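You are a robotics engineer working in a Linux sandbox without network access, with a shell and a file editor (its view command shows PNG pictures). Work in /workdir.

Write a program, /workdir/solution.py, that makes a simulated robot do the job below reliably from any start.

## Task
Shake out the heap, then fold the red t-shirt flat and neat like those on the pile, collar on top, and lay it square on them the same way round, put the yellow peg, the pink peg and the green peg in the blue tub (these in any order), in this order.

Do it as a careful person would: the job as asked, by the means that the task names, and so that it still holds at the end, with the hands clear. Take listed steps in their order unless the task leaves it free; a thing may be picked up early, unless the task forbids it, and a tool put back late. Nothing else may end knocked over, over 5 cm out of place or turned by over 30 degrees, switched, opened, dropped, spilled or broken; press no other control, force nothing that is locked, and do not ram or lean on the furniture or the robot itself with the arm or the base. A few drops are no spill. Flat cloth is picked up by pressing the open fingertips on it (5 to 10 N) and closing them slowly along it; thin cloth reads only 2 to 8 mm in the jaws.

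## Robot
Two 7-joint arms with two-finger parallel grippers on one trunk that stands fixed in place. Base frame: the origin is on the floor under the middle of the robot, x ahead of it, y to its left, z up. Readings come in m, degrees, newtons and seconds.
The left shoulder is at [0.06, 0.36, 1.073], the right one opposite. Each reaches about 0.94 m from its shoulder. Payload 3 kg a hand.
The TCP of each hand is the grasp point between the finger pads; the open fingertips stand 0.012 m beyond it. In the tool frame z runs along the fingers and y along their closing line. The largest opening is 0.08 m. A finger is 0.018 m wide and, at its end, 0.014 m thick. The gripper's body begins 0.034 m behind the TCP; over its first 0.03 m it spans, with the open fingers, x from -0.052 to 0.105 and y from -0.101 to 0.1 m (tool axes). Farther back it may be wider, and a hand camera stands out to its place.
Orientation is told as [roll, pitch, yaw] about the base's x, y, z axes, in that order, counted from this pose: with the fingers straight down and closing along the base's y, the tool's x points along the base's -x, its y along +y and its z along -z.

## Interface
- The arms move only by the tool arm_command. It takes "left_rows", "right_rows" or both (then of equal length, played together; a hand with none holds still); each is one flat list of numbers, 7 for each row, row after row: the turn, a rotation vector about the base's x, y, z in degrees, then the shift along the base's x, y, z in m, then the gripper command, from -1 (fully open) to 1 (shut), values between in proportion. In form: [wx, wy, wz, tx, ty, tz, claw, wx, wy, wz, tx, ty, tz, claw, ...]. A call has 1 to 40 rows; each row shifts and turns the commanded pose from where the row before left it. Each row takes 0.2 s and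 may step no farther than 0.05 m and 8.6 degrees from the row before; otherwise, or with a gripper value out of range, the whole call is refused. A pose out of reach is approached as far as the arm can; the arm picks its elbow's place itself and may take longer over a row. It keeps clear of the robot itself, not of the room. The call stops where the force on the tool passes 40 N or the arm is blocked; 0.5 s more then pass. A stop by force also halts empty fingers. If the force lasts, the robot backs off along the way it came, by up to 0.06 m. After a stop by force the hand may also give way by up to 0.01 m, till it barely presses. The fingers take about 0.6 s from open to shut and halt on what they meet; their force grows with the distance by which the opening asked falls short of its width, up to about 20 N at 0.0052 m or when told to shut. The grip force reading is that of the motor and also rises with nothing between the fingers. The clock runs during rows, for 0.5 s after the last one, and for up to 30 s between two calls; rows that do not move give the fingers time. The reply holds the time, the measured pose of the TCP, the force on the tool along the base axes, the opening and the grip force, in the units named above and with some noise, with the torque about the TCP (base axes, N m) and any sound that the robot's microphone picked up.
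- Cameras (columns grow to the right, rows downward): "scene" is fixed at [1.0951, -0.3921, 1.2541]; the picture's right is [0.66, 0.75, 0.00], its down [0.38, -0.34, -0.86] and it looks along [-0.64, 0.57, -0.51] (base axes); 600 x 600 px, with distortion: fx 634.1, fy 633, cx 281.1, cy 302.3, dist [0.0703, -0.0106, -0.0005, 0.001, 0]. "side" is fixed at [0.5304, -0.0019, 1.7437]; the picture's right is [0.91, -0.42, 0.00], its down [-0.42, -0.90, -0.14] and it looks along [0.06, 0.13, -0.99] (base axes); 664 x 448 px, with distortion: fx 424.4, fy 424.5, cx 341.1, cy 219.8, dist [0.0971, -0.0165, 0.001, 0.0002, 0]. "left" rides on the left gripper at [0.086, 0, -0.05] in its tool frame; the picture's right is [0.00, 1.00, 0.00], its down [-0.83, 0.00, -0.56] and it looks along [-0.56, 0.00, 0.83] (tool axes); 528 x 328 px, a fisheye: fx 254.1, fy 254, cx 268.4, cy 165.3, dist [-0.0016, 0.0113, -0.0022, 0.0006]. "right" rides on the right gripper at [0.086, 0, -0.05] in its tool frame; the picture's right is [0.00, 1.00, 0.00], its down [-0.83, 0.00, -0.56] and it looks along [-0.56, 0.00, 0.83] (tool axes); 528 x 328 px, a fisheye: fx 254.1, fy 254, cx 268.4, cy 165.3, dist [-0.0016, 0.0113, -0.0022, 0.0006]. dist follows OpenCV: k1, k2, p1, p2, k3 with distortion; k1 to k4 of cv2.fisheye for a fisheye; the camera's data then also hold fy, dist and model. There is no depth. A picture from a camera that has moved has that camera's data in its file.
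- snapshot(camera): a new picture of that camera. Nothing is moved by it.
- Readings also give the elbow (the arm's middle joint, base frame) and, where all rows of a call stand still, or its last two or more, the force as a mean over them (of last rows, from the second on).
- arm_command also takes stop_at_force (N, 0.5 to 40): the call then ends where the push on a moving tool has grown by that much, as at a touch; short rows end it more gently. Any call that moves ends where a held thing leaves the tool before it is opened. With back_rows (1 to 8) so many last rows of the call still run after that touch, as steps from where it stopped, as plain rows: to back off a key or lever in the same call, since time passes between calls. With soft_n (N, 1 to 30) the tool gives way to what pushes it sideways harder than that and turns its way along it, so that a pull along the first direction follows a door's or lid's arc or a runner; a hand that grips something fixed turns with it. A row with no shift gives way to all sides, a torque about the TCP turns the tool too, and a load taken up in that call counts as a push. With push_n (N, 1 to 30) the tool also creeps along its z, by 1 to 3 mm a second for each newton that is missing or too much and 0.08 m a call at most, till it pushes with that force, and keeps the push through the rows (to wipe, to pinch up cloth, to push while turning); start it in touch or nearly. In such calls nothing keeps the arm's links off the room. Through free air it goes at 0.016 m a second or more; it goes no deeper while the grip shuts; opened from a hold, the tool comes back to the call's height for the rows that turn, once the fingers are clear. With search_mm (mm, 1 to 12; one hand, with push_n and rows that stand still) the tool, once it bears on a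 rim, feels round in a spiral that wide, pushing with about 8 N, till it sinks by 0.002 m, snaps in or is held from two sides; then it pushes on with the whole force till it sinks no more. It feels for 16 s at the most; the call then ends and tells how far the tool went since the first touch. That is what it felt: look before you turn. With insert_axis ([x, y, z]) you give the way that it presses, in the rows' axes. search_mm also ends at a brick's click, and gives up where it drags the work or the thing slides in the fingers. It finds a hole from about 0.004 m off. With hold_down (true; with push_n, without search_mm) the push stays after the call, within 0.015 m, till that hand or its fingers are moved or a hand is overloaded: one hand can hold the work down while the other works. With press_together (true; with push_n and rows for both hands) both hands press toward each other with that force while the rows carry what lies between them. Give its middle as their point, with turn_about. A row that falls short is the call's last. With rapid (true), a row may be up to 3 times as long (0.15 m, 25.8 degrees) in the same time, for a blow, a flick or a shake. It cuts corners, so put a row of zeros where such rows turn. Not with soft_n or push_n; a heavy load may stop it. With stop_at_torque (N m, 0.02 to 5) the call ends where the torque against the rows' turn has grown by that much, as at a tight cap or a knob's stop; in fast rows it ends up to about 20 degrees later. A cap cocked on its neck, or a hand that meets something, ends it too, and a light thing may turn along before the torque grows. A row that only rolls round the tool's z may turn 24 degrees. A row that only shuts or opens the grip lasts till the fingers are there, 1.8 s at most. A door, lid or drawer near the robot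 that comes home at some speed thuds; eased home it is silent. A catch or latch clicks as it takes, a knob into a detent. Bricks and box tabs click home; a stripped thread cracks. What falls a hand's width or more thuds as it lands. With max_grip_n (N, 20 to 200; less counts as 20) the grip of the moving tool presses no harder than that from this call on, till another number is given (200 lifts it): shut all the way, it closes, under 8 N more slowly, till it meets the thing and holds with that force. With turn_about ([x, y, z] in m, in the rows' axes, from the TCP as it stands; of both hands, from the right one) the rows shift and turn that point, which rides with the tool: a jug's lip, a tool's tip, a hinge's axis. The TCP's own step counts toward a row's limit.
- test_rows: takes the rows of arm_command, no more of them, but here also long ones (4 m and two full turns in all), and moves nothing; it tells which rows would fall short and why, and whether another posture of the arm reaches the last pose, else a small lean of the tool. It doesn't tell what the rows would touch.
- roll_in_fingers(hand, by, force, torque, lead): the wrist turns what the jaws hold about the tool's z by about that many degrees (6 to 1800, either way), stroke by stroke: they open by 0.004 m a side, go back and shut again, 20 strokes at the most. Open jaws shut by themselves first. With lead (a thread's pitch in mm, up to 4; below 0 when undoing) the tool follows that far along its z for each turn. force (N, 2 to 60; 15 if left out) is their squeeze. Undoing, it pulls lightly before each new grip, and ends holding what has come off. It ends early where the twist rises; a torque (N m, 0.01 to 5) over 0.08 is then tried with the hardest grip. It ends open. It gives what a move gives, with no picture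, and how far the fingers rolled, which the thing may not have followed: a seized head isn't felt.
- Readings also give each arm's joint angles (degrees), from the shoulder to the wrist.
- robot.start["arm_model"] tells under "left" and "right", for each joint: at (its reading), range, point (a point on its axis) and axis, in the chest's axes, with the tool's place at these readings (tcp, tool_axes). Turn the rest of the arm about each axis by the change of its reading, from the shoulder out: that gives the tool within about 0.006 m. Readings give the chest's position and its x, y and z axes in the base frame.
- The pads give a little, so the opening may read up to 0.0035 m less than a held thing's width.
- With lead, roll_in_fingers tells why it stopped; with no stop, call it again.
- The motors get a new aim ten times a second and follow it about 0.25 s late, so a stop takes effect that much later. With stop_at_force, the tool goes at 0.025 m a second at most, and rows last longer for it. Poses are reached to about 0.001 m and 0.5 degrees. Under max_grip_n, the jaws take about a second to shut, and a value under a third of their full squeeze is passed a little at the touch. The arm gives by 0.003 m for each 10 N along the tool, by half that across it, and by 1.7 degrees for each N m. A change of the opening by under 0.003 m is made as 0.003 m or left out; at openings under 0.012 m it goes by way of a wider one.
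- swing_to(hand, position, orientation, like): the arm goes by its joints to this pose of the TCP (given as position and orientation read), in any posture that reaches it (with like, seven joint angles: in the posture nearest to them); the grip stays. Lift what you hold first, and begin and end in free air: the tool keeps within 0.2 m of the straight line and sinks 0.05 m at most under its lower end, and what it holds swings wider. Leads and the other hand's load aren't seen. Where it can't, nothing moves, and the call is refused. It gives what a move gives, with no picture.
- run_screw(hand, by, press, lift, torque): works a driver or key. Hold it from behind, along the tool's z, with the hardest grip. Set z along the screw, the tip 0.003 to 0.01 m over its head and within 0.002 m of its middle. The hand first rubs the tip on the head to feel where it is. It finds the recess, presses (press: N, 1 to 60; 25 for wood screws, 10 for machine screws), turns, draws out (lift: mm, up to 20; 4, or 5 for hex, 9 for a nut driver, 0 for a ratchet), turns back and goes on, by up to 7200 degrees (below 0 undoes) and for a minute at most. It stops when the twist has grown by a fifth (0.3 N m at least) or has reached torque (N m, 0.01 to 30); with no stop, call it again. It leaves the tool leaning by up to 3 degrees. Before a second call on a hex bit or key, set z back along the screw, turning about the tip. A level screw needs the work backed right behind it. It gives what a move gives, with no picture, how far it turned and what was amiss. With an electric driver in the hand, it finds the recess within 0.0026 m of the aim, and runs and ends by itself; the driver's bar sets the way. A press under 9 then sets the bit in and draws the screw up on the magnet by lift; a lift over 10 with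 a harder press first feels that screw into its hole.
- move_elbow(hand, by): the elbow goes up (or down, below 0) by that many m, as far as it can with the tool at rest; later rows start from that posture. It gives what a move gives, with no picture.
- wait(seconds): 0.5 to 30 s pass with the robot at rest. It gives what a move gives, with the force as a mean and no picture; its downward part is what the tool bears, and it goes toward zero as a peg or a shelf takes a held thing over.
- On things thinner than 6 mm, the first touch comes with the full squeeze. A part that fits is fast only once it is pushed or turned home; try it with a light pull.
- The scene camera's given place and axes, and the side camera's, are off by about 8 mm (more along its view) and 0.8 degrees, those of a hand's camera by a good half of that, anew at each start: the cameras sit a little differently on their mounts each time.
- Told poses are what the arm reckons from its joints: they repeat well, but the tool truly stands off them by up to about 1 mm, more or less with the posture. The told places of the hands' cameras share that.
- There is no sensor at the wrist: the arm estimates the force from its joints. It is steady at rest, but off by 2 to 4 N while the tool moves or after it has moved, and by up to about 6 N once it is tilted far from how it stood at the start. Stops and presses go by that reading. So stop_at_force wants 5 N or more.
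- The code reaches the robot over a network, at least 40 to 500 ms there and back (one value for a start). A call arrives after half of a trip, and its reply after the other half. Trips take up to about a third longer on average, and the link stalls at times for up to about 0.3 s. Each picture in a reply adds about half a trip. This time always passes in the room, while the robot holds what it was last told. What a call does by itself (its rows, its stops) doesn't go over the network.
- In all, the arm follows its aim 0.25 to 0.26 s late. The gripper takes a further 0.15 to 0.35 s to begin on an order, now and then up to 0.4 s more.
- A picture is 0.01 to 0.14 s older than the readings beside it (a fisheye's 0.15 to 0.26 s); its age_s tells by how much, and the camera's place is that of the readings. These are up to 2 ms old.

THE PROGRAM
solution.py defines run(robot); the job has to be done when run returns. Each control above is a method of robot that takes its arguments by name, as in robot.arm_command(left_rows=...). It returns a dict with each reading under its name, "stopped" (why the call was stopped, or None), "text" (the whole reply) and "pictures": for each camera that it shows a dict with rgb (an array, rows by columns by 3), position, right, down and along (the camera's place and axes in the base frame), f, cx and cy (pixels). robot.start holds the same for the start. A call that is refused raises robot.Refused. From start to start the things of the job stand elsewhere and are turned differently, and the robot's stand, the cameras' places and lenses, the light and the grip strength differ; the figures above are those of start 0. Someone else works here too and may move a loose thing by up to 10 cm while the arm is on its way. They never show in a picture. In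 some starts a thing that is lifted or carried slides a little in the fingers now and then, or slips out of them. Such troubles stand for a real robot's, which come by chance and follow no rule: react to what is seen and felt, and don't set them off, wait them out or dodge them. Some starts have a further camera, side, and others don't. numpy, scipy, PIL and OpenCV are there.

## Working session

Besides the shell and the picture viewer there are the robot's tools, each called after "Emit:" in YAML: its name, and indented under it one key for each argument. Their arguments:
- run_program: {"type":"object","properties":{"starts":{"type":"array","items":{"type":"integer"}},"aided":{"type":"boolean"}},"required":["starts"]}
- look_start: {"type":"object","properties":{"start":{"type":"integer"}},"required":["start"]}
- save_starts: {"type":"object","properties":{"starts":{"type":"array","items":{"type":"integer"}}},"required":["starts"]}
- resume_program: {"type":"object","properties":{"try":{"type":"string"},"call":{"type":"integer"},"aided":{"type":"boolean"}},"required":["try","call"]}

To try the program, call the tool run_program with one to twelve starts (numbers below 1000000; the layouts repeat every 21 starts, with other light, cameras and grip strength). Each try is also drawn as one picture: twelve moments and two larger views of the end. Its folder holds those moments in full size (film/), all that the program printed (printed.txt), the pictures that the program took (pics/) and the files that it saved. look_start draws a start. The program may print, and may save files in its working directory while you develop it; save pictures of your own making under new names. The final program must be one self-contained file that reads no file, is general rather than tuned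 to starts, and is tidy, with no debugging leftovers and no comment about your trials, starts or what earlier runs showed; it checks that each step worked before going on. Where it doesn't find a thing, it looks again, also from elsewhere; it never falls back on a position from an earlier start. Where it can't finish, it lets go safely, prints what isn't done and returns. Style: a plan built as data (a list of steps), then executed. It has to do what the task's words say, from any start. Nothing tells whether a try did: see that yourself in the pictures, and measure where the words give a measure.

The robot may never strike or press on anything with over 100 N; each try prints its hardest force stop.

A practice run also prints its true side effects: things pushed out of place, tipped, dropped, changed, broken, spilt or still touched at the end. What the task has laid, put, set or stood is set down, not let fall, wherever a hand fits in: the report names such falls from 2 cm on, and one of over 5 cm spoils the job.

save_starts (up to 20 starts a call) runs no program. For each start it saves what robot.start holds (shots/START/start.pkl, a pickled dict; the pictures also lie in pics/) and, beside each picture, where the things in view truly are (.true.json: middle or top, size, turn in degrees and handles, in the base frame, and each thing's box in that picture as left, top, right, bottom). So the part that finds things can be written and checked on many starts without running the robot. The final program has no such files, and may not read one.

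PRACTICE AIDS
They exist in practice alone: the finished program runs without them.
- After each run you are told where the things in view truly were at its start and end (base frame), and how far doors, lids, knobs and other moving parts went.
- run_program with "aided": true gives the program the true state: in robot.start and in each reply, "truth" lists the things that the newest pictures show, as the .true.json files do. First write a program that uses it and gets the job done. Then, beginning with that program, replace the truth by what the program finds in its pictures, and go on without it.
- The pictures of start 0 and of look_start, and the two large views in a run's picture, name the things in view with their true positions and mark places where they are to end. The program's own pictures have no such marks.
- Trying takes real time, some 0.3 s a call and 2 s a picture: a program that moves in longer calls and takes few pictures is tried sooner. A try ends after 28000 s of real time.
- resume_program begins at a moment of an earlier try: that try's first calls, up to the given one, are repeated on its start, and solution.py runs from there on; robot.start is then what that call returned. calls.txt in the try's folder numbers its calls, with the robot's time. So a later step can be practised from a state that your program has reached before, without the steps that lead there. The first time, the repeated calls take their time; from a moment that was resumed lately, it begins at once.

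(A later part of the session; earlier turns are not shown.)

```bash
cd /workdir && cat src/c_view.py src/d_pattern.py
```

```text
# -------------------------------------------------------------------- vision

CELL = 0.002
MAP_X = np.arange(0.30, 1.20, CELL)
MAP_Y = np.arange(-0.80, 0.80, CELL)
MAP_XY = np.stack(np.meshgrid(MAP_X, MAP_Y, indexing="ij"), axis=-1)
# Colours as (hue from, hue to, least strength, greatest strength) in the plane of
# log(R/G), log(B/G), counted from the table's own colour.
COLOURS = {"red": (-23, 11, 0.30, 9), "pink": (12, 45, 0.35, 9), "yellow": (-100, -66, 0.45, 9),
           "green": (-165, -112, 0.18, 9), "blue": (100, 160, 0.35, 9), "floor": (-65, -24, 0.17, 0.8)}


def cell_of(xy):
    """Column and row of a place in a map."""
    return ((np.asarray(xy)[..., :2] - (MAP_X[0], MAP_Y[0])) / CELL)[..., ::-1]


def place_of(cell):
    return np.asarray(cell)[..., ::-1] * CELL + (MAP_X[0], MAP_Y[0])


def sample(grid, xy):
    cell = cell_of(xy)
    return ndimage.map_coordinates(grid.astype(np.float32, copy=False), [cell[..., 1], cell[..., 0]],
                                   order=1, mode="nearest")


def disc(radius):
    size = 2 * int(round(radius / CELL)) + 1
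    return cv2.getStructuringElement(cv2.MORPH_ELLIPSE, (size, size))


def opened(mask, radius):
    return cv2.morphologyEx(mask.astype(np.uint8), cv2.MORPH_OPEN, disc(radius)) > 0


def grown(mask, radius):
    return cv2.dilate(mask.astype(np.uint8), disc(radius)) > 0


def largest(mask):
    labels, count = ndimage.label(mask)
    return labels == np.bincount(labels[mask]).argmax() if count else mask


def area(mask):
    return mask.sum() * CELL ** 2


def outline(mask):
    contours, _ = cv2.findContours(mask.astype(np.uint8), cv2.RETR_EXTERNAL, cv2.CHAIN_APPROX_NONE)
    return place_of(max(contours, key=len)[:, 0])


class View:
    """One picture, with its camera in the table's frame and its pixels sorted by colour."""

    def __init__(self, picture, frame, hidden_by=()):
        back = turn(-frame)
        self.picture = picture
        self.position = back @ picture["position"]
        self.axes = back @ np.column_stack([picture[k] for k in ("right", "down", "along")])
        self.fisheye = picture.get("model") == "fisheye"
        self.rgb = cv2.GaussianBlur(picture["rgb"].astype(np.float32), (0, 0), 0.7)
        log = np.log(self.rgb + 8)
        chroma = log[..., [0, 2]] - log[..., [1]]
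        self.clear = self._clear_pixels(hidden_by)
        greyish = self.clear & (np.abs(chroma - (-0.05, -0.04)).max(axis=2) < 0.1) & (self.rgb[..., 1] > 60)
        greenest = greyish & (chroma[..., 0] <= np.percentile(chroma[greyish, 0], 50)) if greyish.any() else greyish
        self.chroma = chroma - (np.median(chroma[greenest], axis=0) if greenest.any() else 0.0)
        self.hue = np.degrees(np.arctan2(self.chroma[..., 1], self.chroma[..., 0]))
        self.strength = np.linalg.norm(self.chroma, axis=2)

    def _clear_pixels(self, balls):
        """The pixels that show neither a hand camera's own fingers nor the other arm."""
        rows, columns = self.rgb.shape[:2]
        clear = np.ones((rows, columns), np.uint8)
        if self.fisheye:
            v, u = np.mgrid[:rows, :columns]
            across = (u - self.picture["cx"]) / self.picture["f"]
            down = (v - self.picture["cy"]) / self.picture["f"]
            clear[(np.hypot(across, down) > 1.05) | (down > 0.52) | ((down > 0.21) & (np.abs(across) > 0.33))] = 0
        for *centre, radius in balls:
            ray = np.array(centre) - self.position
            if ray @ self.axes[:, 2] > 0.02 and np.linalg.norm(ray) > radius * 1.2:
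                a = unit(np.cross(ray, (0.1, 0.2, 1.0)))
                b = unit(np.cross(ray, a))
                rim = [centre + 1.15 * radius * (a * np.cos(t) + b * np.sin(t)) for t in np.arange(0, 6.28, 0.4)]
                cv2.fillConvexPoly(clear, np.clip(self.pixel(rim), -5000, 5000).astype(np.int32), 0)
        return clear > 0

    def pixel(self, points):
        x, y, z = np.moveaxis((np.asarray(points) - self.position) @ self.axes, -1, 0)
        k = self.picture.get("dist", np.zeros(5))
        if self.fisheye:
            r = np.hypot(x, y) + 1e-9
            t = np.arctan2(r, z)
            scale = t * np.polyval([k[3], k[2], k[1], k[0], 1.0], np.minimum(t, 1.5) ** 2) / r
        else:
            z = np.maximum(z, 1e-3)
            r2 = np.minimum((x * x + y * y) / (z * z), 2.0)
            scale = (1 + k[0] * r2 + k[1] * r2 * r2) / z
        return np.stack([self.picture["cx"] + self.picture["f"] * x * scale,
                         self.picture["cy"] + self.picture.get("fy", self.picture["f"]) * y * scale], axis=-1)

    def colour(self, name):
        low, high, least, most = COLOURS[name]
        return (self.hue > low) & (self.hue < high) & (self.strength > least) & (self.strength < most) & self.clear

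    def from_above(self, z, *images):
        """The images as maps of the level z."""
        uv = self.pixel(np.dstack([MAP_XY, np.full(MAP_XY.shape[:2], z)])).astype(np.float32)
        maps = [cv2.remap(image.astype(np.float32), uv, None, cv2.INTER_LINEAR) for image in images]
        return [m > 0.5 if image.dtype == bool else m for m, image in zip(maps, images)]


def common_part(views, z, pixels):
    """The map of what some view shows as pixels(view) at the level z, and no view shows otherwise."""
    some, denied = np.zeros((2, *MAP_XY.shape[:2]), bool)
    for view in views:
        shown, clear = view.from_above(z, pixels(view), view.clear)
        some |= shown
        denied |= clear & ~shown
    return some & ~denied


def shirt_pixels(view):
    """The red cloth with its print."""
    red = ndimage.binary_opening(view.colour("red"))
    warm = (view.hue > -100) & (view.hue < 0) & (view.strength > 0.6) & view.clear
    return ndimage.binary_fill_holes(ndimage.binary_propagation(red, mask=red | warm))


def shirt_map(views, z):
    return largest(opened(common_part(views, z, shirt_pixels), 0.004))


# ------------------------------------------------------------ shirt's pattern

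LENGTH, HALF_WIDTH = 0.42, 0.156
# The corners of one half of the flat shirt: (down from the collar, out from the middle).
CORNERS = {"neck": (0.0, 0.05), "shoulder": (0.043, 0.145), "cuff": (0.111, 0.251), "cuff end": (0.189, 0.203),
           "armpit": (0.184, 0.163), "hem": (LENGTH, HALF_WIDTH)}


def pattern_outline(step=0.012):
    """Points round the flat shirt, and the outward normal at each."""
    half = np.array([(0.016, 0.025), *CORNERS.values()])
    corners = np.vstack([half, half[::-1] * (1, -1)])
    points, normals = [], []
    for a, b in zip(corners, np.roll(corners, -1, axis=0)):
        count = max(2, int(round(np.linalg.norm(b - a) / step)))
        points += [a + (b - a) * (k + 0.5) / count for k in range(count)]
        normals += [unit((a[1] - b[1], b[0] - a[0]))] * count
    return np.array(points), np.array(normals)


PATTERN, PATTERN_NORMALS = pattern_outline()


def signed_distance(mask):
    inside, outside = (cv2.distanceTransform(m.astype(np.uint8), cv2.DIST_L2, 5) for m in (mask, ~mask))
    return (outside - inside) * CELL


class Lie:
    """The flat pattern laid over a map of the cloth so that most of their outlines agree."""

    def __init__(self, mask):
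        self.distance = signed_distance(mask)
        self.pose = max((self._refine(start) for start in self._guesses(mask)), key=lambda p: self._agreement(p).sum())
        self.agrees = self._agreement(self.pose) > 0.5
        self.down = self.pose[2]

    @staticmethod
    def _guesses(mask, count=6, bin_size=0.012):
        """The poses for which most pairs of outline points vote."""
        edge = outline(mask)[::2]
        along = np.roll(edge, -2, axis=0) - np.roll(edge, 2, axis=0)
        facing = np.degrees(np.arctan2(along[:, 1], along[:, 0]))
        facing += 90 if sample(mask, edge + 0.005 * towards(facing + 90).T).mean() < 0.5 else -90
        own = np.degrees(np.arctan2(PATTERN_NORMALS[:, 1], PATTERN_NORMALS[:, 0]))
        found = []
        for angle in range(0, 360, 4):
            i, k = np.nonzero(np.abs(wrap(facing[:, None] - own - angle)) < 14)
            origins = edge[i] - PATTERN[k] @ turn(angle)[:2, :2].T
            cells = np.round(origins / (bin_size / 2)).astype(int)
            low = cells.min(axis=0)
            votes = np.zeros(np.ptp(cells, axis=0) + 1, np.float32)
            np.add.at(votes, tuple((cells - low).T), 1)
            votes = cv2.blur(votes, (3, 3))
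            best = np.array(np.unravel_index(votes.argmax(), votes.shape))
            found.append((votes.max(), *(best + low) * bin_size / 2, angle))
        guesses = []
        for _, x, y, angle in sorted(found, reverse=True):
            if all(abs(wrap(angle - g[2])) > 10 for g in guesses):
                guesses.append(np.array([x, y, angle]))
        return guesses[:count]

    def _agreement(self, pose_, tolerance=0.008):
        rotation = turn(pose_[2])[:2, :2]
        points, normals = pose_[:2] + PATTERN @ rotation.T, PATTERN_NORMALS @ rotation.T
        inner, outer = (sample(self.distance, points + s * 0.005 * normals) for s in (-1, 1))
        return np.exp(-((inner + outer) / 2 / tolerance) ** 2) * np.clip((outer - inner) / 0.008, 0, 1)

    def _refine(self, start):
        steps = np.vstack([np.zeros(3), np.diag([0.008, 0.008, 3.0])])
        return optimize.minimize(lambda p: -self._agreement(p).sum(), start, method="Nelder-Mead",
                                 options={"initial_simplex": start + steps, "maxfev": 120}).x

    def place(self, down, out):
        return self.pose[:2] + turn(self.pose[2])[:2, :2] @ (down, out)

    def corner(self, name, side):
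        return self.place(CORNERS[name][0], CORNERS[name][1] * side)

    def shows(self, name, side, within=0.06):
        """The share of the outline round this corner that lies as in the pattern."""
        near = np.linalg.norm(PATTERN - np.multiply(CORNERS[name], (1, side)), axis=1) < within
        return self.agrees[near].mean()
```

```bash
cd /workdir && cat dev/job6.py dev/e6.py dev/two.py
```

```text
class Job:
    def __init__(self, robot):
        self.robot, self.arms = robot, Arms(robot)
        self.table = 0.74
        self.edge = 0.52
        self.mid = None
        self.inward = {}

    def view(self, hand):
        picture = self.robot.snapshot(camera=hand)["pictures"][hand]
        return View(picture, self.arms.frame, self.arms.balls(OTHER[hand], self.arms.pose(OTHER[hand])))

    def lookout(self, hand):
        return self.arms.leaning(hand, (0.68, self.mid + 0.2 * SIDE[hand]), self.table + 0.43, -90 * SIDE[hand])

    def look(self, hands=HANDS, tag='look'):
        self.arms.move({h: self.lookout(h) for h in hands}, gaps={h: FULL_GAP for h in hands}, rest=1, speed=0.24)
        self.views = [self.view(h) for h in hands]
        mask = shirt_map(self.views, self.table + 0.006)
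        own = self.robot.own(); note(tag,'area', area(mask), 'own', own.round(3).tolist(), self.robot.truth['small red t-shirt']['lies_open'])
        dump(tag, self.views, self.table + 0.006, marks=own[:, :2], mask=mask)
        return mask

    def floor_at(self, xy):
        xy = np.asarray(xy)[..., :2]; y = xy[..., 1] - self.mid; x = xy[..., 0]
        t = self.robot.truth['blue tub']; local = (xy - t['centre'][:2]) @ turn(t['yaw'])[:2, :2]
        tub = (abs(local) < np.array([0.075, 0.085])).all(axis=-1)
        return self.table + np.where((y < -0.26) & (x > 0.6), 0.095, np.where(tub, 0.055, np.where((y > 0.2) & (x > 0.73), 0.045, 0.0)))

    def pinch_poses(self, hand, xy, inward, slack=90):
        found = []
        for off in np.arange(-slack, slack + 1, 15):
            for flip in (0, 180):
                yaw = wrap(inward + off + flip, self.arms.bearing(hand, xy) - SIDE[hand] * 45)
                for lean in (0, 10, -10, 18, -18, -28):
                    p = pose(xy, self.table + TIP, yaw, towards(yaw) * lean)
                    under = p[:3] + UNDERSIDE @ tool_axes(p).T
                    if self.arms.reaches(hand, p) and (under[:, 2] > self.floor_at(under) + 0.004).all():
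                        found.append((abs(off) / 45 + abs(lean) / 20 + abs(yaw + 60 * SIDE[hand]) / 120, p))
                        break
        return sorted(found, key=lambda f: f[0])

    def pinch(self, poses, gap=0.06, above=0.1):
        arms = self.arms
        arms.move({h: [at_height(p, self.table + above), at_height(p, self.table + 0.035), at_height(p, self.table + 0.024)] for h, p in poses.items()},
                  gaps={h: gap for h in poses}, speed=(0.24, 0.2, 0.06))
        arms.jaws({h: 0.0 for h in poses}, wait_rows=5, push_n=7)

    def held(self, hand):
        return self.arms.opening(hand) > 0.0005

    def tip(self, mask, score, depth=0.02):
        edge = outline(mask)
        tip = edge[np.argmax(score(edge))]
        near = MAP_XY[mask & (np.linalg.norm(MAP_XY - tip, axis=2) < 0.05)]
        inward = unit(near.mean(axis=0) - tip)
        return tip + inward * depth, heading(inward)

    def take(self, hand, xy, inward, above=0.1):
        options = self.pinch_poses(hand, xy, inward)
        o = OTHER[hand]
        options = [f for f in options if self.arms.room_between({hand: f[1], o: self.arms.pose(o)}) > 0.02]
        if not options: raise Trouble('no pose')
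        p = options[0][1]; note('take', hand, p, inward)
        self.pinch({hand: p}, above=above)
        self.inward[hand] = wrap(inward - p[3])

    def aside(self, hand):
        return pose((0.55, self.mid + 0.36 * SIDE[hand]), 1.12, -60 * SIDE[hand])

    def trail(self, hand):
        """hang from one hand, shake, lay it out toward that hand's side"""
        arms, g = self.arms, SIDE[hand]
        p = arms.pose(hand); o = OTHER[hand]
        yaw = arms.yaw_within_range(hand, (0.66, self.mid), wrap(-90 * g - self.inward[hand], -60 * g))
        top = arms.leaning(hand, (0.66, self.mid - 0.1 * g), self.table + 0.62, yaw, least=25)
        arms.move({hand: [shifted(p, dz=0.12), top], o: [shifted(arms.pose(o), dz=0.1 if arms.pose(o)[2] < 1.1 else 0), self.aside(o)]}, gaps={o: FULL_GAP})
        if not self.held(hand): raise Trouble('empty')
        arms.shake([hand]); note('hang', self.robot.own().round(3).tolist())
        arms.move({hand: [arms.leaning(hand, (0.66, self.mid - 0.13 * g), self.table + 0.52, yaw, least=20),
                          arms.leaning(hand, (0.64, self.mid + 0.20 * g), self.table + 0.18, yaw),
                          arms.leaning(hand, (0.63, self.mid + 0.27 * g), self.table + 0.16, yaw)]}, speed=0.2)
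        mask = self.look([o], 'trail')
        xy, inward = self.tip(mask, lambda e: -g * e[:, 1])
        self.take(o, xy, inward)

    def pair(self, x, z, w, least=0):
        arms = self.arms; out = {}
        for h in HANDS:
            xy = (x, self.mid + SIDE[h] * w / 2)
            yaw = arms.yaw_within_range(h, xy, wrap(-90 * SIDE[h] - self.inward[h], -60 * SIDE[h]))
            out[h] = arms.leaning(h, xy, z, yaw, least=least)
        return out

    def pairs(self, *poses, **k):
        return self.arms.move({h: [p[h] for p in poses] for h in HANDS}, **k)

    def stretch(self, w, wmax, z):
        arms = self.arms
        up = {h: shifted(arms.pose(h), dz=0.08) for h in HANDS}
        self.pairs(up, self.pair(0.62, z, w - 0.03, 15), self.pair(0.62, z, w, 15), speed=(0.2, 0.22, 0.05))
        if not all(map(self.held, HANDS)): raise Trouble('empty')
        arms.move({h: shifted(arms.pose(h), dy=SIDE[h] * (wmax - w) / 2) for h in HANDS}, speed=0.025, stop_at_force=5)
        w = arms.pose('left')[1] - arms.pose('right')[1] - 0.03
        self.pairs(self.pair(0.62, z, w, 15), speed=0.1)
        arms.shake(HANDS); note('stretched', w, self.robot.own().round(3).tolist())
        return w


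class Job:
    def __init__(self, robot):
        self.robot, self.arms = robot, Arms(robot)
        self.table = 0.74
        self.edge = 0.52
        self.mid = robot.truth['small red t-shirt']['centre'][1]
        self.inward = {}

    def view(self, hand):
        picture = self.robot.snapshot(camera=hand)["pictures"][hand]
        return View(picture, self.arms.frame, self.arms.balls(OTHER[hand], self.arms.pose(OTHER[hand])))

    def lookout(self, hand):
        return self.arms.leaning(hand, (0.68, self.mid + 0.2 * SIDE[hand]), self.table + 0.43, -90 * SIDE[hand])

    def look(self, hands=HANDS, tag='look'):
        self.arms.move({h: self.lookout(h) for h in hands}, gaps={h: FULL_GAP for h in hands}, rest=1, speed=0.24)
        self.views = [self.view(h) for h in hands]
        mask = shirt_map(self.views, self.table + 0.006)
        own = self.robot.own(); note(tag,'area', area(mask), 'own', own.round(3).tolist(), self.robot.truth['small red t-shirt']['lies_open'])
        dump(tag, self.views, self.table + 0.006, marks=own[:, :2], mask=mask)
        return mask

    def floor_at(self, xy):
        y = np.asarray(xy)[..., 1] - self.mid
        x = np.asarray(xy)[..., 0]
        return self.table + np.where((y < -0.235) & (x > 0.6), 0.095, np.where(y > 0.21, 0.055, 0.0))

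    def pinch_poses(self, hand, xy, inward, slack=90):
        found = []
        for off in np.arange(-slack, slack + 1, 15):
            for flip in (0, 180):
                yaw = wrap(inward + off + flip, self.arms.bearing(hand, xy) - SIDE[hand] * 45)
                for lean in (0, 10, -10, 18, -18, -28):
                    p = pose(xy, self.table + TIP, yaw, towards(yaw) * lean)
                    under = p[:3] + UNDERSIDE @ tool_axes(p).T
                    if self.arms.reaches(hand, p) and (under[:, 2] > self.floor_at(under) + 0.004).all():
                        found.append((abs(off) / 45 + abs(lean) / 20 + abs(yaw + 60 * SIDE[hand]) / 120, p))
                        break
        return sorted(found, key=lambda f: f[0])

    def pinch(self, poses, gap=0.06, above=0.1):
        arms = self.arms
        arms.move({h: [at_height(p, self.table + above), at_height(p, self.table + 0.035), at_height(p, self.table + 0.024)] for h, p in poses.items()},
                  gaps={h: gap for h in poses}, speed=(0.24, 0.2, 0.06))
        arms.jaws({h: 0.0 for h in poses}, wait_rows=5, push_n=7)

    def held(self, hand):
        return self.arms.opening(hand) > 0.0005

    def tip(self, mask, score, depth=0.02):
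        edge = outline(mask)
        tip = edge[np.argmax(score(edge))]
        near = MAP_XY[mask & (np.linalg.norm(MAP_XY - tip, axis=2) < 0.05)]
        inward = unit(near.mean(axis=0) - tip)
        return tip + inward * depth, heading(inward)

    def take(self, hand, xy, inward, above=0.1):
        options = self.pinch_poses(hand, xy, inward)
        o = OTHER[hand]
        options = [f for f in options if self.arms.room_between({hand: f[1], o: self.arms.pose(o)}) > 0.02]
        if not options: raise Trouble('no pose')
        p = options[0][1]; note('take', hand, p, inward)
        self.pinch({hand: p}, above=above)
        self.inward[hand] = wrap(inward - p[3])

    def aside(self, hand):
        return pose((0.55, self.mid + 0.36 * SIDE[hand]), 1.12, -60 * SIDE[hand])

    def trail(self, hand):
        """hang from one hand, shake, lay it out toward that hand's side"""
        arms, g = self.arms, SIDE[hand]
        p = arms.pose(hand); o = OTHER[hand]
        yaw = arms.yaw_within_range(hand, (0.66, self.mid), wrap(-90 * g - self.inward[hand], -60 * g))
        top = arms.leaning(hand, (0.66, self.mid - 0.1 * g), self.table + 0.62, yaw, least=25)
        arms.move({hand: [shifted(p, dz=0.12), top], o: [shifted(arms.pose(o), dz=0.1 if arms.pose(o)[2] < 1.1 else 0), self.aside(o)]}, gaps={o: FULL_GAP})
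        if not self.held(hand): raise Trouble('empty')
        arms.shake([hand]); note('hang', self.robot.own().round(3).tolist())
        arms.move({hand: [arms.leaning(hand, (0.66, self.mid - 0.13 * g), self.table + 0.52, yaw, least=20),
                          arms.leaning(hand, (0.64, self.mid + 0.20 * g), self.table + 0.18, yaw),
                          arms.leaning(hand, (0.63, self.mid + 0.27 * g), self.table + 0.16, yaw)]}, speed=0.2)
        mask = self.look([o], 'trail')
        xy, inward = self.tip(mask, lambda e: -g * e[:, 1])
        self.take(o, xy, inward)

    def pair(self, x, z, w, least=0):
        arms = self.arms; out = {}
        for h in HANDS:
            xy = (x, self.mid + SIDE[h] * w / 2)
            yaw = arms.yaw_within_range(h, xy, wrap(-90 * SIDE[h] - self.inward[h], -60 * SIDE[h]))
            out[h] = arms.leaning(h, xy, z, yaw, least=least)
        return out

    def pairs(self, *poses, **k):
        return self.arms.move({h: [p[h] for p in poses] for h in HANDS}, **k)

    def stretch(self, w, wmax, z):
        arms = self.arms
        up = {h: shifted(arms.pose(h), dz=0.08) for h in HANDS}
        self.pairs(up, self.pair(0.62, z, w - 0.03, 15), self.pair(0.62, z, w, 15), speed=(0.2, 0.22, 0.05))
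        if not all(map(self.held, HANDS)): raise Trouble('empty')
        arms.move({h: shifted(arms.pose(h), dy=SIDE[h] * (wmax - w) / 2) for h in HANDS}, speed=0.025, stop_at_force=5)
        w = arms.pose('left')[1] - arms.pose('right')[1] - 0.03
        self.pairs(self.pair(0.62, z, w, 15), speed=0.1)
        arms.shake(HANDS); note('stretched', w, self.robot.own().round(3).tolist())
        return w

def run(robot):
    robot = Spy(robot); j = Job(robot); arms = j.arms
    try:
        mask = j.look(tag='heap'); c = MAP_XY[mask].mean(axis=0)
        xy, inward = j.tip(mask, lambda e: np.linalg.norm(e - c, axis=1) - 2 * np.maximum(e[:, 0] - 0.8, 0))
        hand = min(HANDS, key=lambda h: np.linalg.norm(xy - arms.shoulder(h)[:2]))
        arms.move({OTHER[hand]: j.aside(OTHER[hand])})
        j.take(hand, xy, inward, above=0.16)
        j.trail(hand)
        arms.jaws({hand: 0.06})
        j.trail(OTHER[hand])
        w = j.stretch(0.40, 0.60, 1.2)
        j.pairs(j.pair(0.50, 1.06, w), j.pair(0.56, 0.98, w), j.pair(0.76, 0.86, w - 0.02), j.pair(0.79, 0.85, w - 0.06), speed=0.16)
        arms.jaws({'right': 0.06})
        arms.move({'right': shifted(arms.pose('right'), dy=-0.03, dz=0.1)})
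        mask = j.look(['right'], 'diag')
        xy, inward = j.tip(mask, lambda e: -e[:, 0])
        xy[0] = max(xy[0], 0.54)
        j.take('right', xy, inward)
        w = j.stretch(0.24, 0.5, 1.27)
        j.pairs(j.pair(0.82, 1.22, w), j.pair(0.82, 1.10, w), j.pair(0.60, 0.85, w), j.pair(0.53, 0.78, w), speed=0.16)
        arms.jaws({h: 0.05 for h in HANDS})
        arms.move({h: shifted(arms.pose(h), dx=-0.02, dz=0.1) for h in HANDS})
        j.look(tag='flat')
    except Trouble as e:
        note('TROUBLE', e); print(e)

def natural(j, x, h, ys, yaws, least=0):
    return {k: j.arms.leaning(k, (x, ys[k]), j.table + h, yaws[k], least=least if h < 0.3 else 12) for k in HANDS}

def taut(j, extra=0.08):
    arms = j.arms
    arms.move({h: shifted(arms.pose(h), dy=SIDE[h] * extra / 2) for h in HANDS}, speed=0.025, stop_at_force=5)
    return arms.pose('left')[1] - arms.pose('right')[1] - 0.012

def lay_under(j, crease, way, length, ys, yaws, drop):
    """way: +1 the last motion is away from the robot"""
    pts = [(0.18, drop + 0.04), (0.16, drop), (0.0, length + 0.015), (-0.03, length + 0.01), (0.01, length - 0.005), (0.5 * length - 0.01, 0.5 * length + 0.02), (length - 0.03, 0.045), (length - 0.01, 0.03)]
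    j.pairs(*[natural(j, crease + way * d, h, ys, yaws) for d, h in pts], speed=[0.2] + [0.12] * 7)
    j.arms.jaws({h: 0.04 for h in HANDS})
    j.arms.move({h: shifted(j.arms.pose(h), dz=0.1) for h in HANDS}, speed=0.15)
```

```bash
cd /workdir && cat dev/e11.py dev/three.py dev/e14.py dev/pile2.py dev/e16.py dev/e17.py dev/devlog.py mk.sh
```

```text
def run(robot):
    robot = Spy(robot); j = Job(robot); arms = j.arms; T = 0.74
    try:
        j.mid = -0.01
        arms.jaws({'left': 0.06})
        arms.move({'left': shifted(arms.pose('left'), dy=0.03, dz=0.1)})
        mask = j.look(['left'], 'diag'); L = Lie(mask)
        s = max((1, -1), key=lambda s: L.shows('cuff', s))
        xy = L.place(0.056, 0.138 * s)
        yaw = wrap(L.down + 15 * s, -90, 180); note(L.pose, s, xy, yaw)
        p = pose(xy, T + TIP, yaw)
        j.pinch({'left': p}, gap=0.04)
        hem = arms.pose('right')
        yaws = {'left': wrap(yaw + (-90 - L.down), -90), 'right': 90}; note(yaws)
        w = 0.30; ys = {h: j.mid + SIDE[h] * w / 2 for h in HANDS}
        j.pairs({h: shifted(arms.pose(h), dz=0.08) for h in HANDS}, natural(j, 0.64, 0.52, ys, yaws))
        w = taut(j, 0.12); ys = {h: j.mid + SIDE[h] * w / 2 for h in HANDS}
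        j.pairs(natural(j, 0.64, 0.52, ys, yaws)); arms.shake(HANDS, strokes=2, depth=0.09); note('hang', w, robot.own().tolist())
        j.pairs(*[natural(j, x, h, ys, yaws) for x, h in ((0.91, 0.45), (0.91, 0.38), (0.78, 0.25), (0.62, 0.08), (0.57, 0.03))], speed=0.16)
        arms.jaws({h: 0.04 for h in HANDS})
        arms.move({h: shifted(arms.pose(h), dz=0.1) for h in HANDS}, speed=0.15)
        mask = j.look(tag='sideways'); L = Lie(mask); note(L.pose)
        s = max((1, -1), key=lambda s: L.place(0.2, s)[0])
        ends = sorted([L.place(0.036, 0.095 * s), L.place(0.405, 0.095 * s)], key=lambda p: -p[1])
        axis = heading(ends[0] - ends[1])
        j.pinch({'left': arms.leaning('left', ends[0], T + TIP, axis - 180), 'right': arms.leaning('right', ends[1], T + TIP, axis)}, gap=0.045)
        yaws = {'left': -90, 'right': 90}; w = 0.35; ys = {h: j.mid + SIDE[h] * w / 2 for h in HANDS}
        j.pairs(natural(j, 0.74, 0.14, ys, yaws), natural(j, 0.66, 0.46, ys, yaws))
        w = taut(j, 0.08); ys = {h: j.mid + SIDE[h] * w / 2 for h in HANDS}
        j.pairs(natural(j, 0.66, 0.46, ys, yaws)); arms.shake(HANDS, strokes=2, depth=0.07); note('hang', w, robot.own().tolist())
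        lay_under(j, 0.59, 1, 0.18, ys, yaws, 0.34)
        mask = j.look(tag='strip')
    except Trouble as e:
        note('TROUBLE', e); print(e)

def abreast(j, centre, facing, width, z, splay=0.0, least=0.0, twist=None):
    out = {}
    for h in HANDS:
        n = towards(facing + 90) * SIDE[h]
        xy = np.asarray(centre) + n * width / 2
        yaw = facing - 90 * SIDE[h] + (twist[h] if twist else 0)
        radial = towards(j.arms.bearing(h, xy))
        radial = towards(facing) if splay else radial
        for lean in np.arange(least, 70, 2.5):
            p = pose(xy, z, yaw, radial * lean - n * splay)
            if j.arms.limb(h, p)[2] >= 0: break
        out[h] = p
    return out

def let_go(j, gap=0.04):
    j.arms.jaws({h: gap for h in HANDS})
    j.arms.move({h: shifted(j.arms.pose(h), dz=0.1) for h in HANDS}, speed=0.15)

def lay_strip(j, crease, facing, way, w, length=0.18, drop=0.34):
    pts = [(0.18, drop + 0.08), (0.16, drop), (0.0, length + 0.015), (-0.03, length + 0.01), (0.01, length - 0.005), (0.5 * length - 0.01, 0.5 * length + 0.02), (length - 0.03, 0.045), (length - 0.01, 0.03)]
    j.pairs(*[abreast(j, crease + towards(facing) * way * d, facing, w, j.table + h) for d, h in pts], speed=[0.2] + [0.12] * 7)
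    let_go(j)

def rect(mask, near):
    (c, s, a) = cv2.minAreaRect(outline(mask).astype(np.float32) * 1000)
    if abs(wrap(a, near, 180) - near) > 45: s, a = s[::-1], a + 90
    return np.array(c) / 1000, np.array(s) / 1000, wrap(a, near, 180)

def spine_pinch(j, centre, facing, w, z, gap=0.04, push=7, roll=0):
    """facing: heading of the collar"""
    best = []
    for sl in (0, 5, 10, 14, 18, -5, -10):
        for sr in (0, 5, 10, 14, 18, -5, -10):
            ps = {}
            for h, s in (('left', sl), ('right', sr)):
                n = towards(facing + 90) * SIDE[h]
                ps[h] = pose(centre + n * w / 2, z + TIP, facing - 90 * SIDE[h], -n * s + towards(facing) * roll)
            if all(j.arms.reaches(h, ps[h]) for h in HANDS):
                best.append((min(j.arms.room_between(ps), 0.06) - 0.0003 * (abs(sl) + abs(sr)), sl, sr, ps))
    _, sl, sr, ps = max(best, key=lambda b: b[0]); note('spine', _, sl, sr, j.arms.room_between(ps))
    arms = j.arms
    wide = {h: at_height(p, z + 0.2) + np.r_[towards(facing + 90) * SIDE[h] * 0.02 - (0.04, 0), 0, 0, 0, 0] for h, p in ps.items()}
    arms.move({h: [wide[h], at_height(p, z + 0.08), at_height(p, z + 0.04), at_height(p, z + 0.03)] for h, p in ps.items()},
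              gaps={h: gap for h in ps}, speed=(0.24, 0.2, 0.2, 0.06))
    arms.jaws({h: 0.0 for h in ps}, wait_rows=5, push_n=push)

def lay_packet(j, spine, facing, w, z, length=0.21):
    pts = [(length + 0.02, length + 0.05), (length + 0.02, length + 0.015), (length * 0.55, length * 0.55 + 0.015), (0.045, 0.06), (0.012, 0.03)]
    j.pairs(*[abreast(j, spine + towards(facing) * d, facing, w, z + h, splay=12) for d, h in pts], speed=[0.15] + [0.1] * 4)
    let_go(j)

def shot(j, tag):
    v = j.robot.snapshot(camera='scene')['pictures']['scene']; cv2.imwrite(f'v9{tag}.jpg', v['rgb'][..., ::-1])

def run(robot):
    robot = Spy(robot); j = Job(robot); arms = j.arms; T = 0.74
    try:
        j.mid = -0.01
        c, s, a = np.array([0.687, -0.038]), (0.436, 0.187), 65.15
        spine = c + towards(a) * (s[0] / 2 - 0.217); w = s[1] - 0.05
        spine_pinch(j, spine, a, w, T, gap=0.07, push=11)
        j.pairs(abreast(j, spine, a, w, T + 0.12, splay=16), abreast(j, spine, a - 10, w, T + 0.28, splay=16), abreast(j, (0.70, -0.1), 0, w, T + 0.28, splay=12), speed=0.12)
        shot(j, '0_hang')
        lay_packet(j, np.array([0.55, -0.13]), 0, w, T)
        mask = j.look(tag='packet'); note(rect(mask, 0))
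    except Exception as e:
        note('TROUBLE', traceback.format_exc()); print(e)

PILE = np.array([0.229, 0.189]); PILE_H = 0.042

def over(j, xy, tag):
    arms = j.arms
    arms.move({'left': arms.leaning('left', np.asarray(xy) - (0.11, 0), j.table + 0.38, 0)}, gaps={'left': FULL_GAP}, rest=1)
    v = j.view('left'); cv2.imwrite(f'v9{tag}.jpg', v.picture['rgb'][..., ::-1])
    note(tag, [(k[7:11], t.get('centre'), t.get('yaw') + 90) for k, t in j.robot.truth.items() if 'folded' in k], j.robot.truth['blue tub']['centre'])
    return v

def pile_pose(j, xy, tag):
    v = over(j, xy, tag)
    m = largest(opened(common_part([v], j.table + 0.036, lambda v: v.colour('green')), 0.02))
    c, s, a = rect(m, 0); c = c + towards(a) * 0.008; note('pile', c, s, a)
    return np.r_[c, a]

def against(j, hand, at, side, offset, lean, flip, back=0.0):
    """side: inward normal relative to the pile's heading"""
    n = at[2] + side; u, t = towards(n), towards(n + 90)
    depth = PILE[0 if side == 0 else 1] / 2 + 0.009 + 0.012 * np.sin(np.radians(lean)) + back
    xy = at[:2] - u * depth + t * offset
    yaw = wrap(n + 180 * flip, j.arms.bearing(hand, xy) - SIDE[hand] * 45)
    roll = 5 * np.sign(t @ towards(j.arms.bearing(hand, xy))) * (side != 0)
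    return pose(xy, j.table + 0.006 + TIP + 0.009 * np.sin(np.radians(lean)) + 0.054 * abs(np.sin(np.radians(roll))), yaw, u * lean + t * roll)

def shove(j, start, goal, side, lean):
    arms = j.arms; way = goal[:2] - start[:2]
    mean = (start + goal) / 2; u, t = towards(mean[2] + side), towards(mean[2] + side + 90)
    ideal = -PILE[0 if side == 0 else 1] / 2 * (way @ t) / (way @ u) - 0.012 * (goal[2] - start[2]) / 57.3 / np.linalg.norm(way)
    found = []
    for hand in HANDS:
        for flip in (0, 1):
            for offset in np.arange(-0.06, 0.061, 0.005):
                path = [against(j, hand, start, side, offset, lean, flip, 0.02)] + [against(j, hand, start + (goal - start) * k, side, offset, lean, flip) for k in np.linspace(0, 1, 5)]
                if all(arms.reaches(hand, p) for p in path):
                    found.append((abs(offset - ideal) + 0.002 * (hand == 'right'), hand, offset, path))
    miss, hand, offset, path = min(found, key=lambda f: f[0]); note('shove', hand, start, goal, 'ideal', round(ideal, 3), 'offset', round(offset, 3))
    o = OTHER[hand]
    if hand == 'right': arms.move({'left': j.aside('left')})
    arms.move({hand: [shifted(path[0], dx=-0.03, dz=0.14), shifted(path[0], dz=0.07), path[0]]}, speed=(0.22, 0.2, 0.1), gaps={hand: FULL_GAP})
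    end = path[-1] - np.r_[0.02 * towards(goal[2] + side), 0, 0, 0, 0]
    arms.move({hand: path[1:] + [end, shifted(end, dx=-0.02, dz=0.12)]}, speed=[0.05] * 6 + [0.15])
    if hand == 'right': arms.move({'right': j.aside('right')})

def pull(j, at, way):
    arms = j.arms; u = towards(at[2])
    p = pose(at[:2] - u * (PILE[0] / 2 - 0.022), j.table + PILE_H + TIP - 0.008, at[2] - 90, u * 12)
    arms.move({'left': [shifted(p, dz=0.08), shifted(p, dz=0.002)]}, speed=(0.2, 0.1))
    arms.move({'left': [arms.pose('left')]}, rest=6, push_n=10)
    arms.move({'left': [shifted(arms.pose('left'), *way / 0.85)]}, speed=0.015, push_n=10)
    arms.move({'left': [shifted(arms.pose('left'), dz=0.1)]})

def run(robot):
    robot = Spy(robot); j = Job(robot); arms = j.arms; T = 0.74
    try:
        j.mid = -0.01
        arms.move({'right': j.aside('right')})
        home = at = pile_pose(j, (0.86, 0.38), '0')
        shove(j, at, np.array([0.85, 0.11, -8]), -90, 5)
        at = pile_pose(j, (0.85, 0.11), '1')
        pull(j, at, np.array([0.775, 0.11]) - at[:2])
        at = pile_pose(j, (0.775, 0.11), '2')
        mask = j.look(tag='packet'); c, s, a = rect(mask, 0); note(c, s, a)
    except Exception as e:
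        note('TROUBLE', traceback.format_exc()); print(e)

def red_on_pile(j, xy, tag):
    v = over(j, xy, tag); m = shirt_map([v], j.table + 0.06); note('red', rect(m, 0), MAP_XY[m].mean(axis=0), j.robot.truth['small red t-shirt'])
    return m

def run(robot):
    robot = Spy(robot); j = Job(robot); arms = j.arms; T = 0.74
    try:
        j.mid = -0.01; at = np.array([0.767, 0.109, -8.0]); w = 0.13
        spine = np.array([0.528 + 0.018, -0.131])
        spine_pinch(j, spine, 0, w, T, gap=0.05, push=11, roll=4)
        j.pairs(abreast(j, spine + (0.04, 0), 0, w, T + 0.12, splay=18), abreast(j, spine + (0.14, 0), 0, w, T + 0.29, splay=20), abreast(j, (0.70, -0.1), 0, w, T + 0.30, splay=24), speed=0.12)
        shot(j, '0_hang')
        j.pairs(abreast(j, (0.8, 0.1), at[2], w, T + 0.31, splay=24), speed=0.12)
        s0 = at[:2] - towards(at[2]) * 0.105; z = T + PILE_H; length = 0.2
        pts = [(length + 0.02, length + 0.05), (length + 0.02, length + 0.015), (length * 0.55, length * 0.55 + 0.015), (0.05, 0.06), (0.02, 0.03)]
        j.pairs(*[abreast(j, s0 + towards(at[2]) * d, at[2], w, z + h, splay=24 if h > 0.1 else 18) for d, h in pts], speed=[0.15] + [0.1] * 4)
        let_go(j)
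        arms.move({'right': j.aside('right')})
        red_on_pile(j, at[:2], '1'); shot(j, '2_on')
    except Exception as e:
        note('TROUBLE', traceback.format_exc()); print(e)

import time, json, pickle, traceback
_log=open('log.txt','w'); _t0=time.time(); _n=[0]
np.set_printoptions(precision=3,suppress=True,linewidth=200)
def note(*a): print(*a,file=_log,flush=True)
class Spy:
    def __init__(s,r): s.r=r; s.start=r.start; s.Refused=r.Refused; s.n=0; s.truth={t['name']:t for t in r.start.get('truth',[])}; s.t=r.start['time_s']
    def __getattr__(s,name):
        def f(**k):
            r=getattr(s.r,name)(**k); s.n+=1
            s.truth.update({t['name']:t for t in r.get('truth',[])})
            if 'left_position' in r:
                s.t=r['time_s']
                o={a:b for a,b in k.items() if 'rows' not in a}
                note(f"  #{s.n} t={r['time_s']} w={time.time()-_t0:.0f} {o or ''}",*[f"{h[0].upper()}{np.array(r[h+'_position'])}{np.array(r[h+'_orientation']).round().astype(int)}F{np.array(r[h+'_force'])} {r[h+'_finger_gap']*1000:.1f}mm {r[h+'_grip_force']}N" for h in HANDS if h+'_rows' in k or name!='arm_command'],(r['stopped'] or '')[:90], r['text'].split('time_s')[0][:200].strip() if not r['stopped'] else '')
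            return r
        return f
    def own(s):
        t=s.truth.get('small red t-shirt')
        return None if t is None else np.array(t['own_corners']+[t['neck']])
def dump(tag,views,z,marks=(),polys=(),mask=None):
    _n[0]+=1; name=f'v{_n[0]:02d}_{tag}'
    pickle.dump(dict(views=[v.picture for v in views],clear=[np.packbits(v.clear) for v in views],z=z),open(name+'.pkl','wb'))
    acc=np.zeros((*MAP_XY.shape[:2],3)); W=np.zeros(MAP_XY.shape[:2])+1e-9
    for v in views:
        rgb,c=v.from_above(z,v.picture['rgb'],v.clear); w=c/(np.linalg.norm(MAP_XY-v.position[:2],axis=2)**2+0.05)**6
        acc+=rgb*w[...,None]; W+=w
    im=np.ascontiguousarray((acc/W[...,None]).astype(np.uint8)[...,::-1])
    if mask is not None and mask.any(): cv2.polylines(im,[cell_of(outline(mask)).astype(np.int32)],True,(255,255,255),1)
    for p in polys: cv2.polylines(im,[cell_of(np.array(p)).round().astype(np.int32)],True,(0,0,0),1)
    for p in marks: cv2.circle(im,tuple(int(x) for x in cell_of(np.array(p))),4,(255,255,0),1)
    cv2.imwrite(name+'.jpg',im[30:400,170:700][::-1,::-1])
#!/bin/bash
cd /workdir; cat src/a_head.py src/b_arms.py src/c_view.py src/d_pattern.py dev/devlog.py "$@" > /workdir/solution.py; python3 -m py_compile solution.py
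```

```bash
cd /workdir && cat dev/show.sh dev/mont.py dev/lib.py dev/fake2.py; ls runs/020_start19 runs/020_start19/film runs/018_start19; cat runs/020_start19/log.txt | cut -c1-260
```

```text
#!/bin/bash
# show.sh RUN cols width [film frames...]
cd /workdir; rm -f dev/m.jpg; r=$1; c=$2; w=$3; shift 3; f=$(ls runs/$r*/v*.jpg 2>/dev/null)
for k in "$@"; do f="$f $(ls runs/$r*/film/$k*)"; done
python3 dev/mont.py $c $w $f; date
import sys,cv2,numpy as np
def mont(files,out,cols=3,w=600,h=None):
    ims=[]
    for f in files:
        im=cv2.imread(f) if isinstance(f,str) else f
        hh=h or int(w*0.7)
        k=min(w/im.shape[1],hh/im.shape[0]); im=cv2.resize(im,None,fx=k,fy=k,interpolation=cv2.INTER_AREA if k<1 else cv2.INTER_CUBIC)
        c=np.zeros((hh,w,3),np.uint8); c[:im.shape[0],:im.shape[1]]=im[:hh,:w]
        if isinstance(f,str): cv2.putText(c,f.replace('runs/','').replace('pics/','').replace('.png',''),(3,14),0,0.5,(0,255,255),1)
        ims.append(c)
    while len(ims)%cols: ims.append(np.zeros_like(ims[0]))
    cv2.imwrite(out,np.vstack([np.hstack(ims[i:i+cols]) for i in range(0,len(ims),cols)]))
if __name__=='__main__':
    mont(sys.argv[3:],'/workdir/dev/m.jpg',int(sys.argv[1]),int(sys.argv[2]))
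import pickle,glob,re,os,time
for _f in sorted(glob.glob('/workdir/src/[a-e]_*.py')): exec(compile(open(_f).read(),_f,'exec'))
np.set_printoptions(precision=3,suppress=True,linewidth=200)
def load(f,frame=0):
    d=pickle.load(open(f,'rb')); vs=[]
    for p,c in zip(d['views'],d['clear']):
        v=View(p,d.get('frame',frame)); v.clear=np.unpackbits(c)[:v.clear.size].reshape(v.clear.shape)>0; vs.append(v)
    return vs,d['z']
def own_of(f):
    k=int(os.path.basename(f)[1:3])-1; line=[l for l in open(os.path.dirname(f)+'/log.txt') if ' area ' in l][k]
    return np.array(eval(line[line.index('[['):line.rindex(']]')+2]))
def top(views,z):
    acc=np.zeros((*MAP_XY.shape[:2],3)); W=np.zeros(MAP_XY.shape[:2])+1e-9
    for v in views:
        rgb,c=v.from_above(z,v.picture['rgb'],v.clear); w=c/(np.linalg.norm(MAP_XY-v.position[:2],axis=2)**2+0.05)**6
        acc+=rgb*w[...,None]; W+=w
    return np.ascontiguousarray((acc/W[...,None]).astype(np.uint8)[...,::-1])
def sheet(ims,cols,out='/workdir/dev/m.jpg'):
    while len(ims)%cols: ims.append(np.zeros_like(ims[0]))
    cv2.imwrite(out,np.vstack([np.hstack(ims[i:i+cols]) for i in range(0,len(ims),cols)]))
"""dry run from a dumped look: fake2.py runs/011_start7 v02_flat"""
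import pickle,sys,json,runpy,os,re,numpy as np
sys.argv,args=[sys.argv[0]],sys.argv[1:]
src=open('/workdir/dev/fake.py').read(); exec(src[:src.index("os.makedirs")])
d=os.path.abspath(args[0]); n=int(re.search(r'start(\d+)',d).group(1))
f=Fake(n%21 if n>39 else n); views=pickle.load(open(f'{d}/{args[1]}.pkl','rb'))['views']
f.start['pictures']=dict(f.start['pictures'],left=views[0],right=views[-1])
k=int(args[1][1:3])-1; line=[l for l in open(d+'/log.txt') if ' area ' in l][k]; own=eval(line[line.index('[['):line.rindex(']]')+2])
f.start['truth'][0].update(own_corners=own[:4],neck=own[4])
ys=[(v['position'][1]) for v in views]; mid=np.mean(ys)
for h,g in(('left',1),('right',-1)): f.s[h+'_position']=f.start[h+'_position']=np.array([0.68,mid+0.2*g,1.17]); f.s[h+'_orientation']=f.start[h+'_orientation']=np.array([0,0,-90.*g])
os.makedirs('/tmp/fake',exist_ok=True); os.chdir('/tmp/fake')
runpy.run_path('/workdir/solution.py')['run'](f)
runs/018_start19:
calls.txt
film
film.png
log.txt
pics
printed.txt
solution.py
v01_strip.jpg
v01_strip.pkl

runs/020_start19:
calls.txt
film
film.png
log.txt
pics
printed.txt
solution.py
v01_packet.jpg
v01_packet.pkl
v90_hang.jpg

runs/020_start19/film:
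00_148s.png
01_148s.png
02_160s.png
03_160s.png
04_160s.png
05_166s.png
06_166s.png
07_177s.png
08_177s.png
09_177s.png
10_178s.png
11_178s.png
spine 0.04321593781424842 18 14 0.05281593781424842
  #1 t=153.7 w=6  L[ 0.625 -0.009  0.767][  0 -18 -25]F[-0.5 -1.7  0.6] 70.1mm 0.0N R[ 0.749 -0.065  0.768][  0 -14 155]F[-1.1  2.1  1.3] 70.1mm 0.0N  
  #2 t=160.5 w=52 {'push_n': 11} L[ 0.631 -0.012  0.759][  0 -19 -25]F[-0.6 -1.4 12.4] 8.3mm 16.2N R[ 0.747 -0.063  0.758][  0 -14 155]F[ 0.2  2.  11. ] 8.2mm 16.7N  
  #3 t=165.5 w=88  L[ 0.699 -0.03   1.012][  0 -12 -90]F[-0.4 -1.8 -0.5] 7.7mm 13.6N R[ 0.7   -0.171  1.014][  0 -12  90]F[-0.3  1.1  1.3] 7.5mm 14.3N  
  #5 t=171.3 w=129  L[ 0.561 -0.061  0.771][  0 -12 -90]F[ 0.4 -1.1  1. ] 7.7mm 14.0N R[ 0.562 -0.198  0.77 ][  0 -12  90]F[0.8 1.4 3.3] 7.7mm 14.0N  
  #6 t=172.8 w=138  L[ 0.562 -0.061  0.77 ][  0 -12 -90]F[-0.5 -1.   0.8] 39.7mm 0.1N R[ 0.562 -0.198  0.77 ][  0 -12  90]F[0.4 0.6 0.9] 39.7mm 0.0N  
  #7 t=174.4 w=145  L[ 0.562 -0.061  0.87 ][  0 -12 -90]F[-0.4 -1.7 -1.6] 39.7mm 0.0N R[ 0.562 -0.198  0.87 ][  0 -12  90]F[-0.3  0.5  0.7] 39.7mm 0.0N  
  #8 t=177.2 w=147  L[0.679 0.19  1.17 ][  0   0 -90]F[ 0.2  0.3 -0.6] 79.7mm 0.1N R[ 0.679 -0.21   1.17 ][ 0  0 90]F[ 0.  -0.1 -0.3] 79.5mm 0.2N  
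packet area 0.043404 own [[0.731, -0.077, 0.745], [0.717, -0.211, 0.748], [0.681, -0.117, 0.755], [0.707, -0.119, 0.75], [0.746, -0.143, 0.742]] 0.3
(array([ 0.639, -0.131]), array([0.224, 0.228]), 1.080924153327942)
```

```bash
cd /workdir && python3 dev/mont.py 3 520 runs/018_start19/v*strip*.jpg runs/020_start19/v*.jpg runs/026_start19/v*.jpg 2>&1 | tail -3; ls runs/018_start19/*.jpg runs/026_start19/*.jpg
```

```text
runs/018_start19/v01_strip.jpg
runs/026_start19/v90_hang.jpg
runs/026_start19/v91.jpg
runs/026_start19/v92_on.jpg
```

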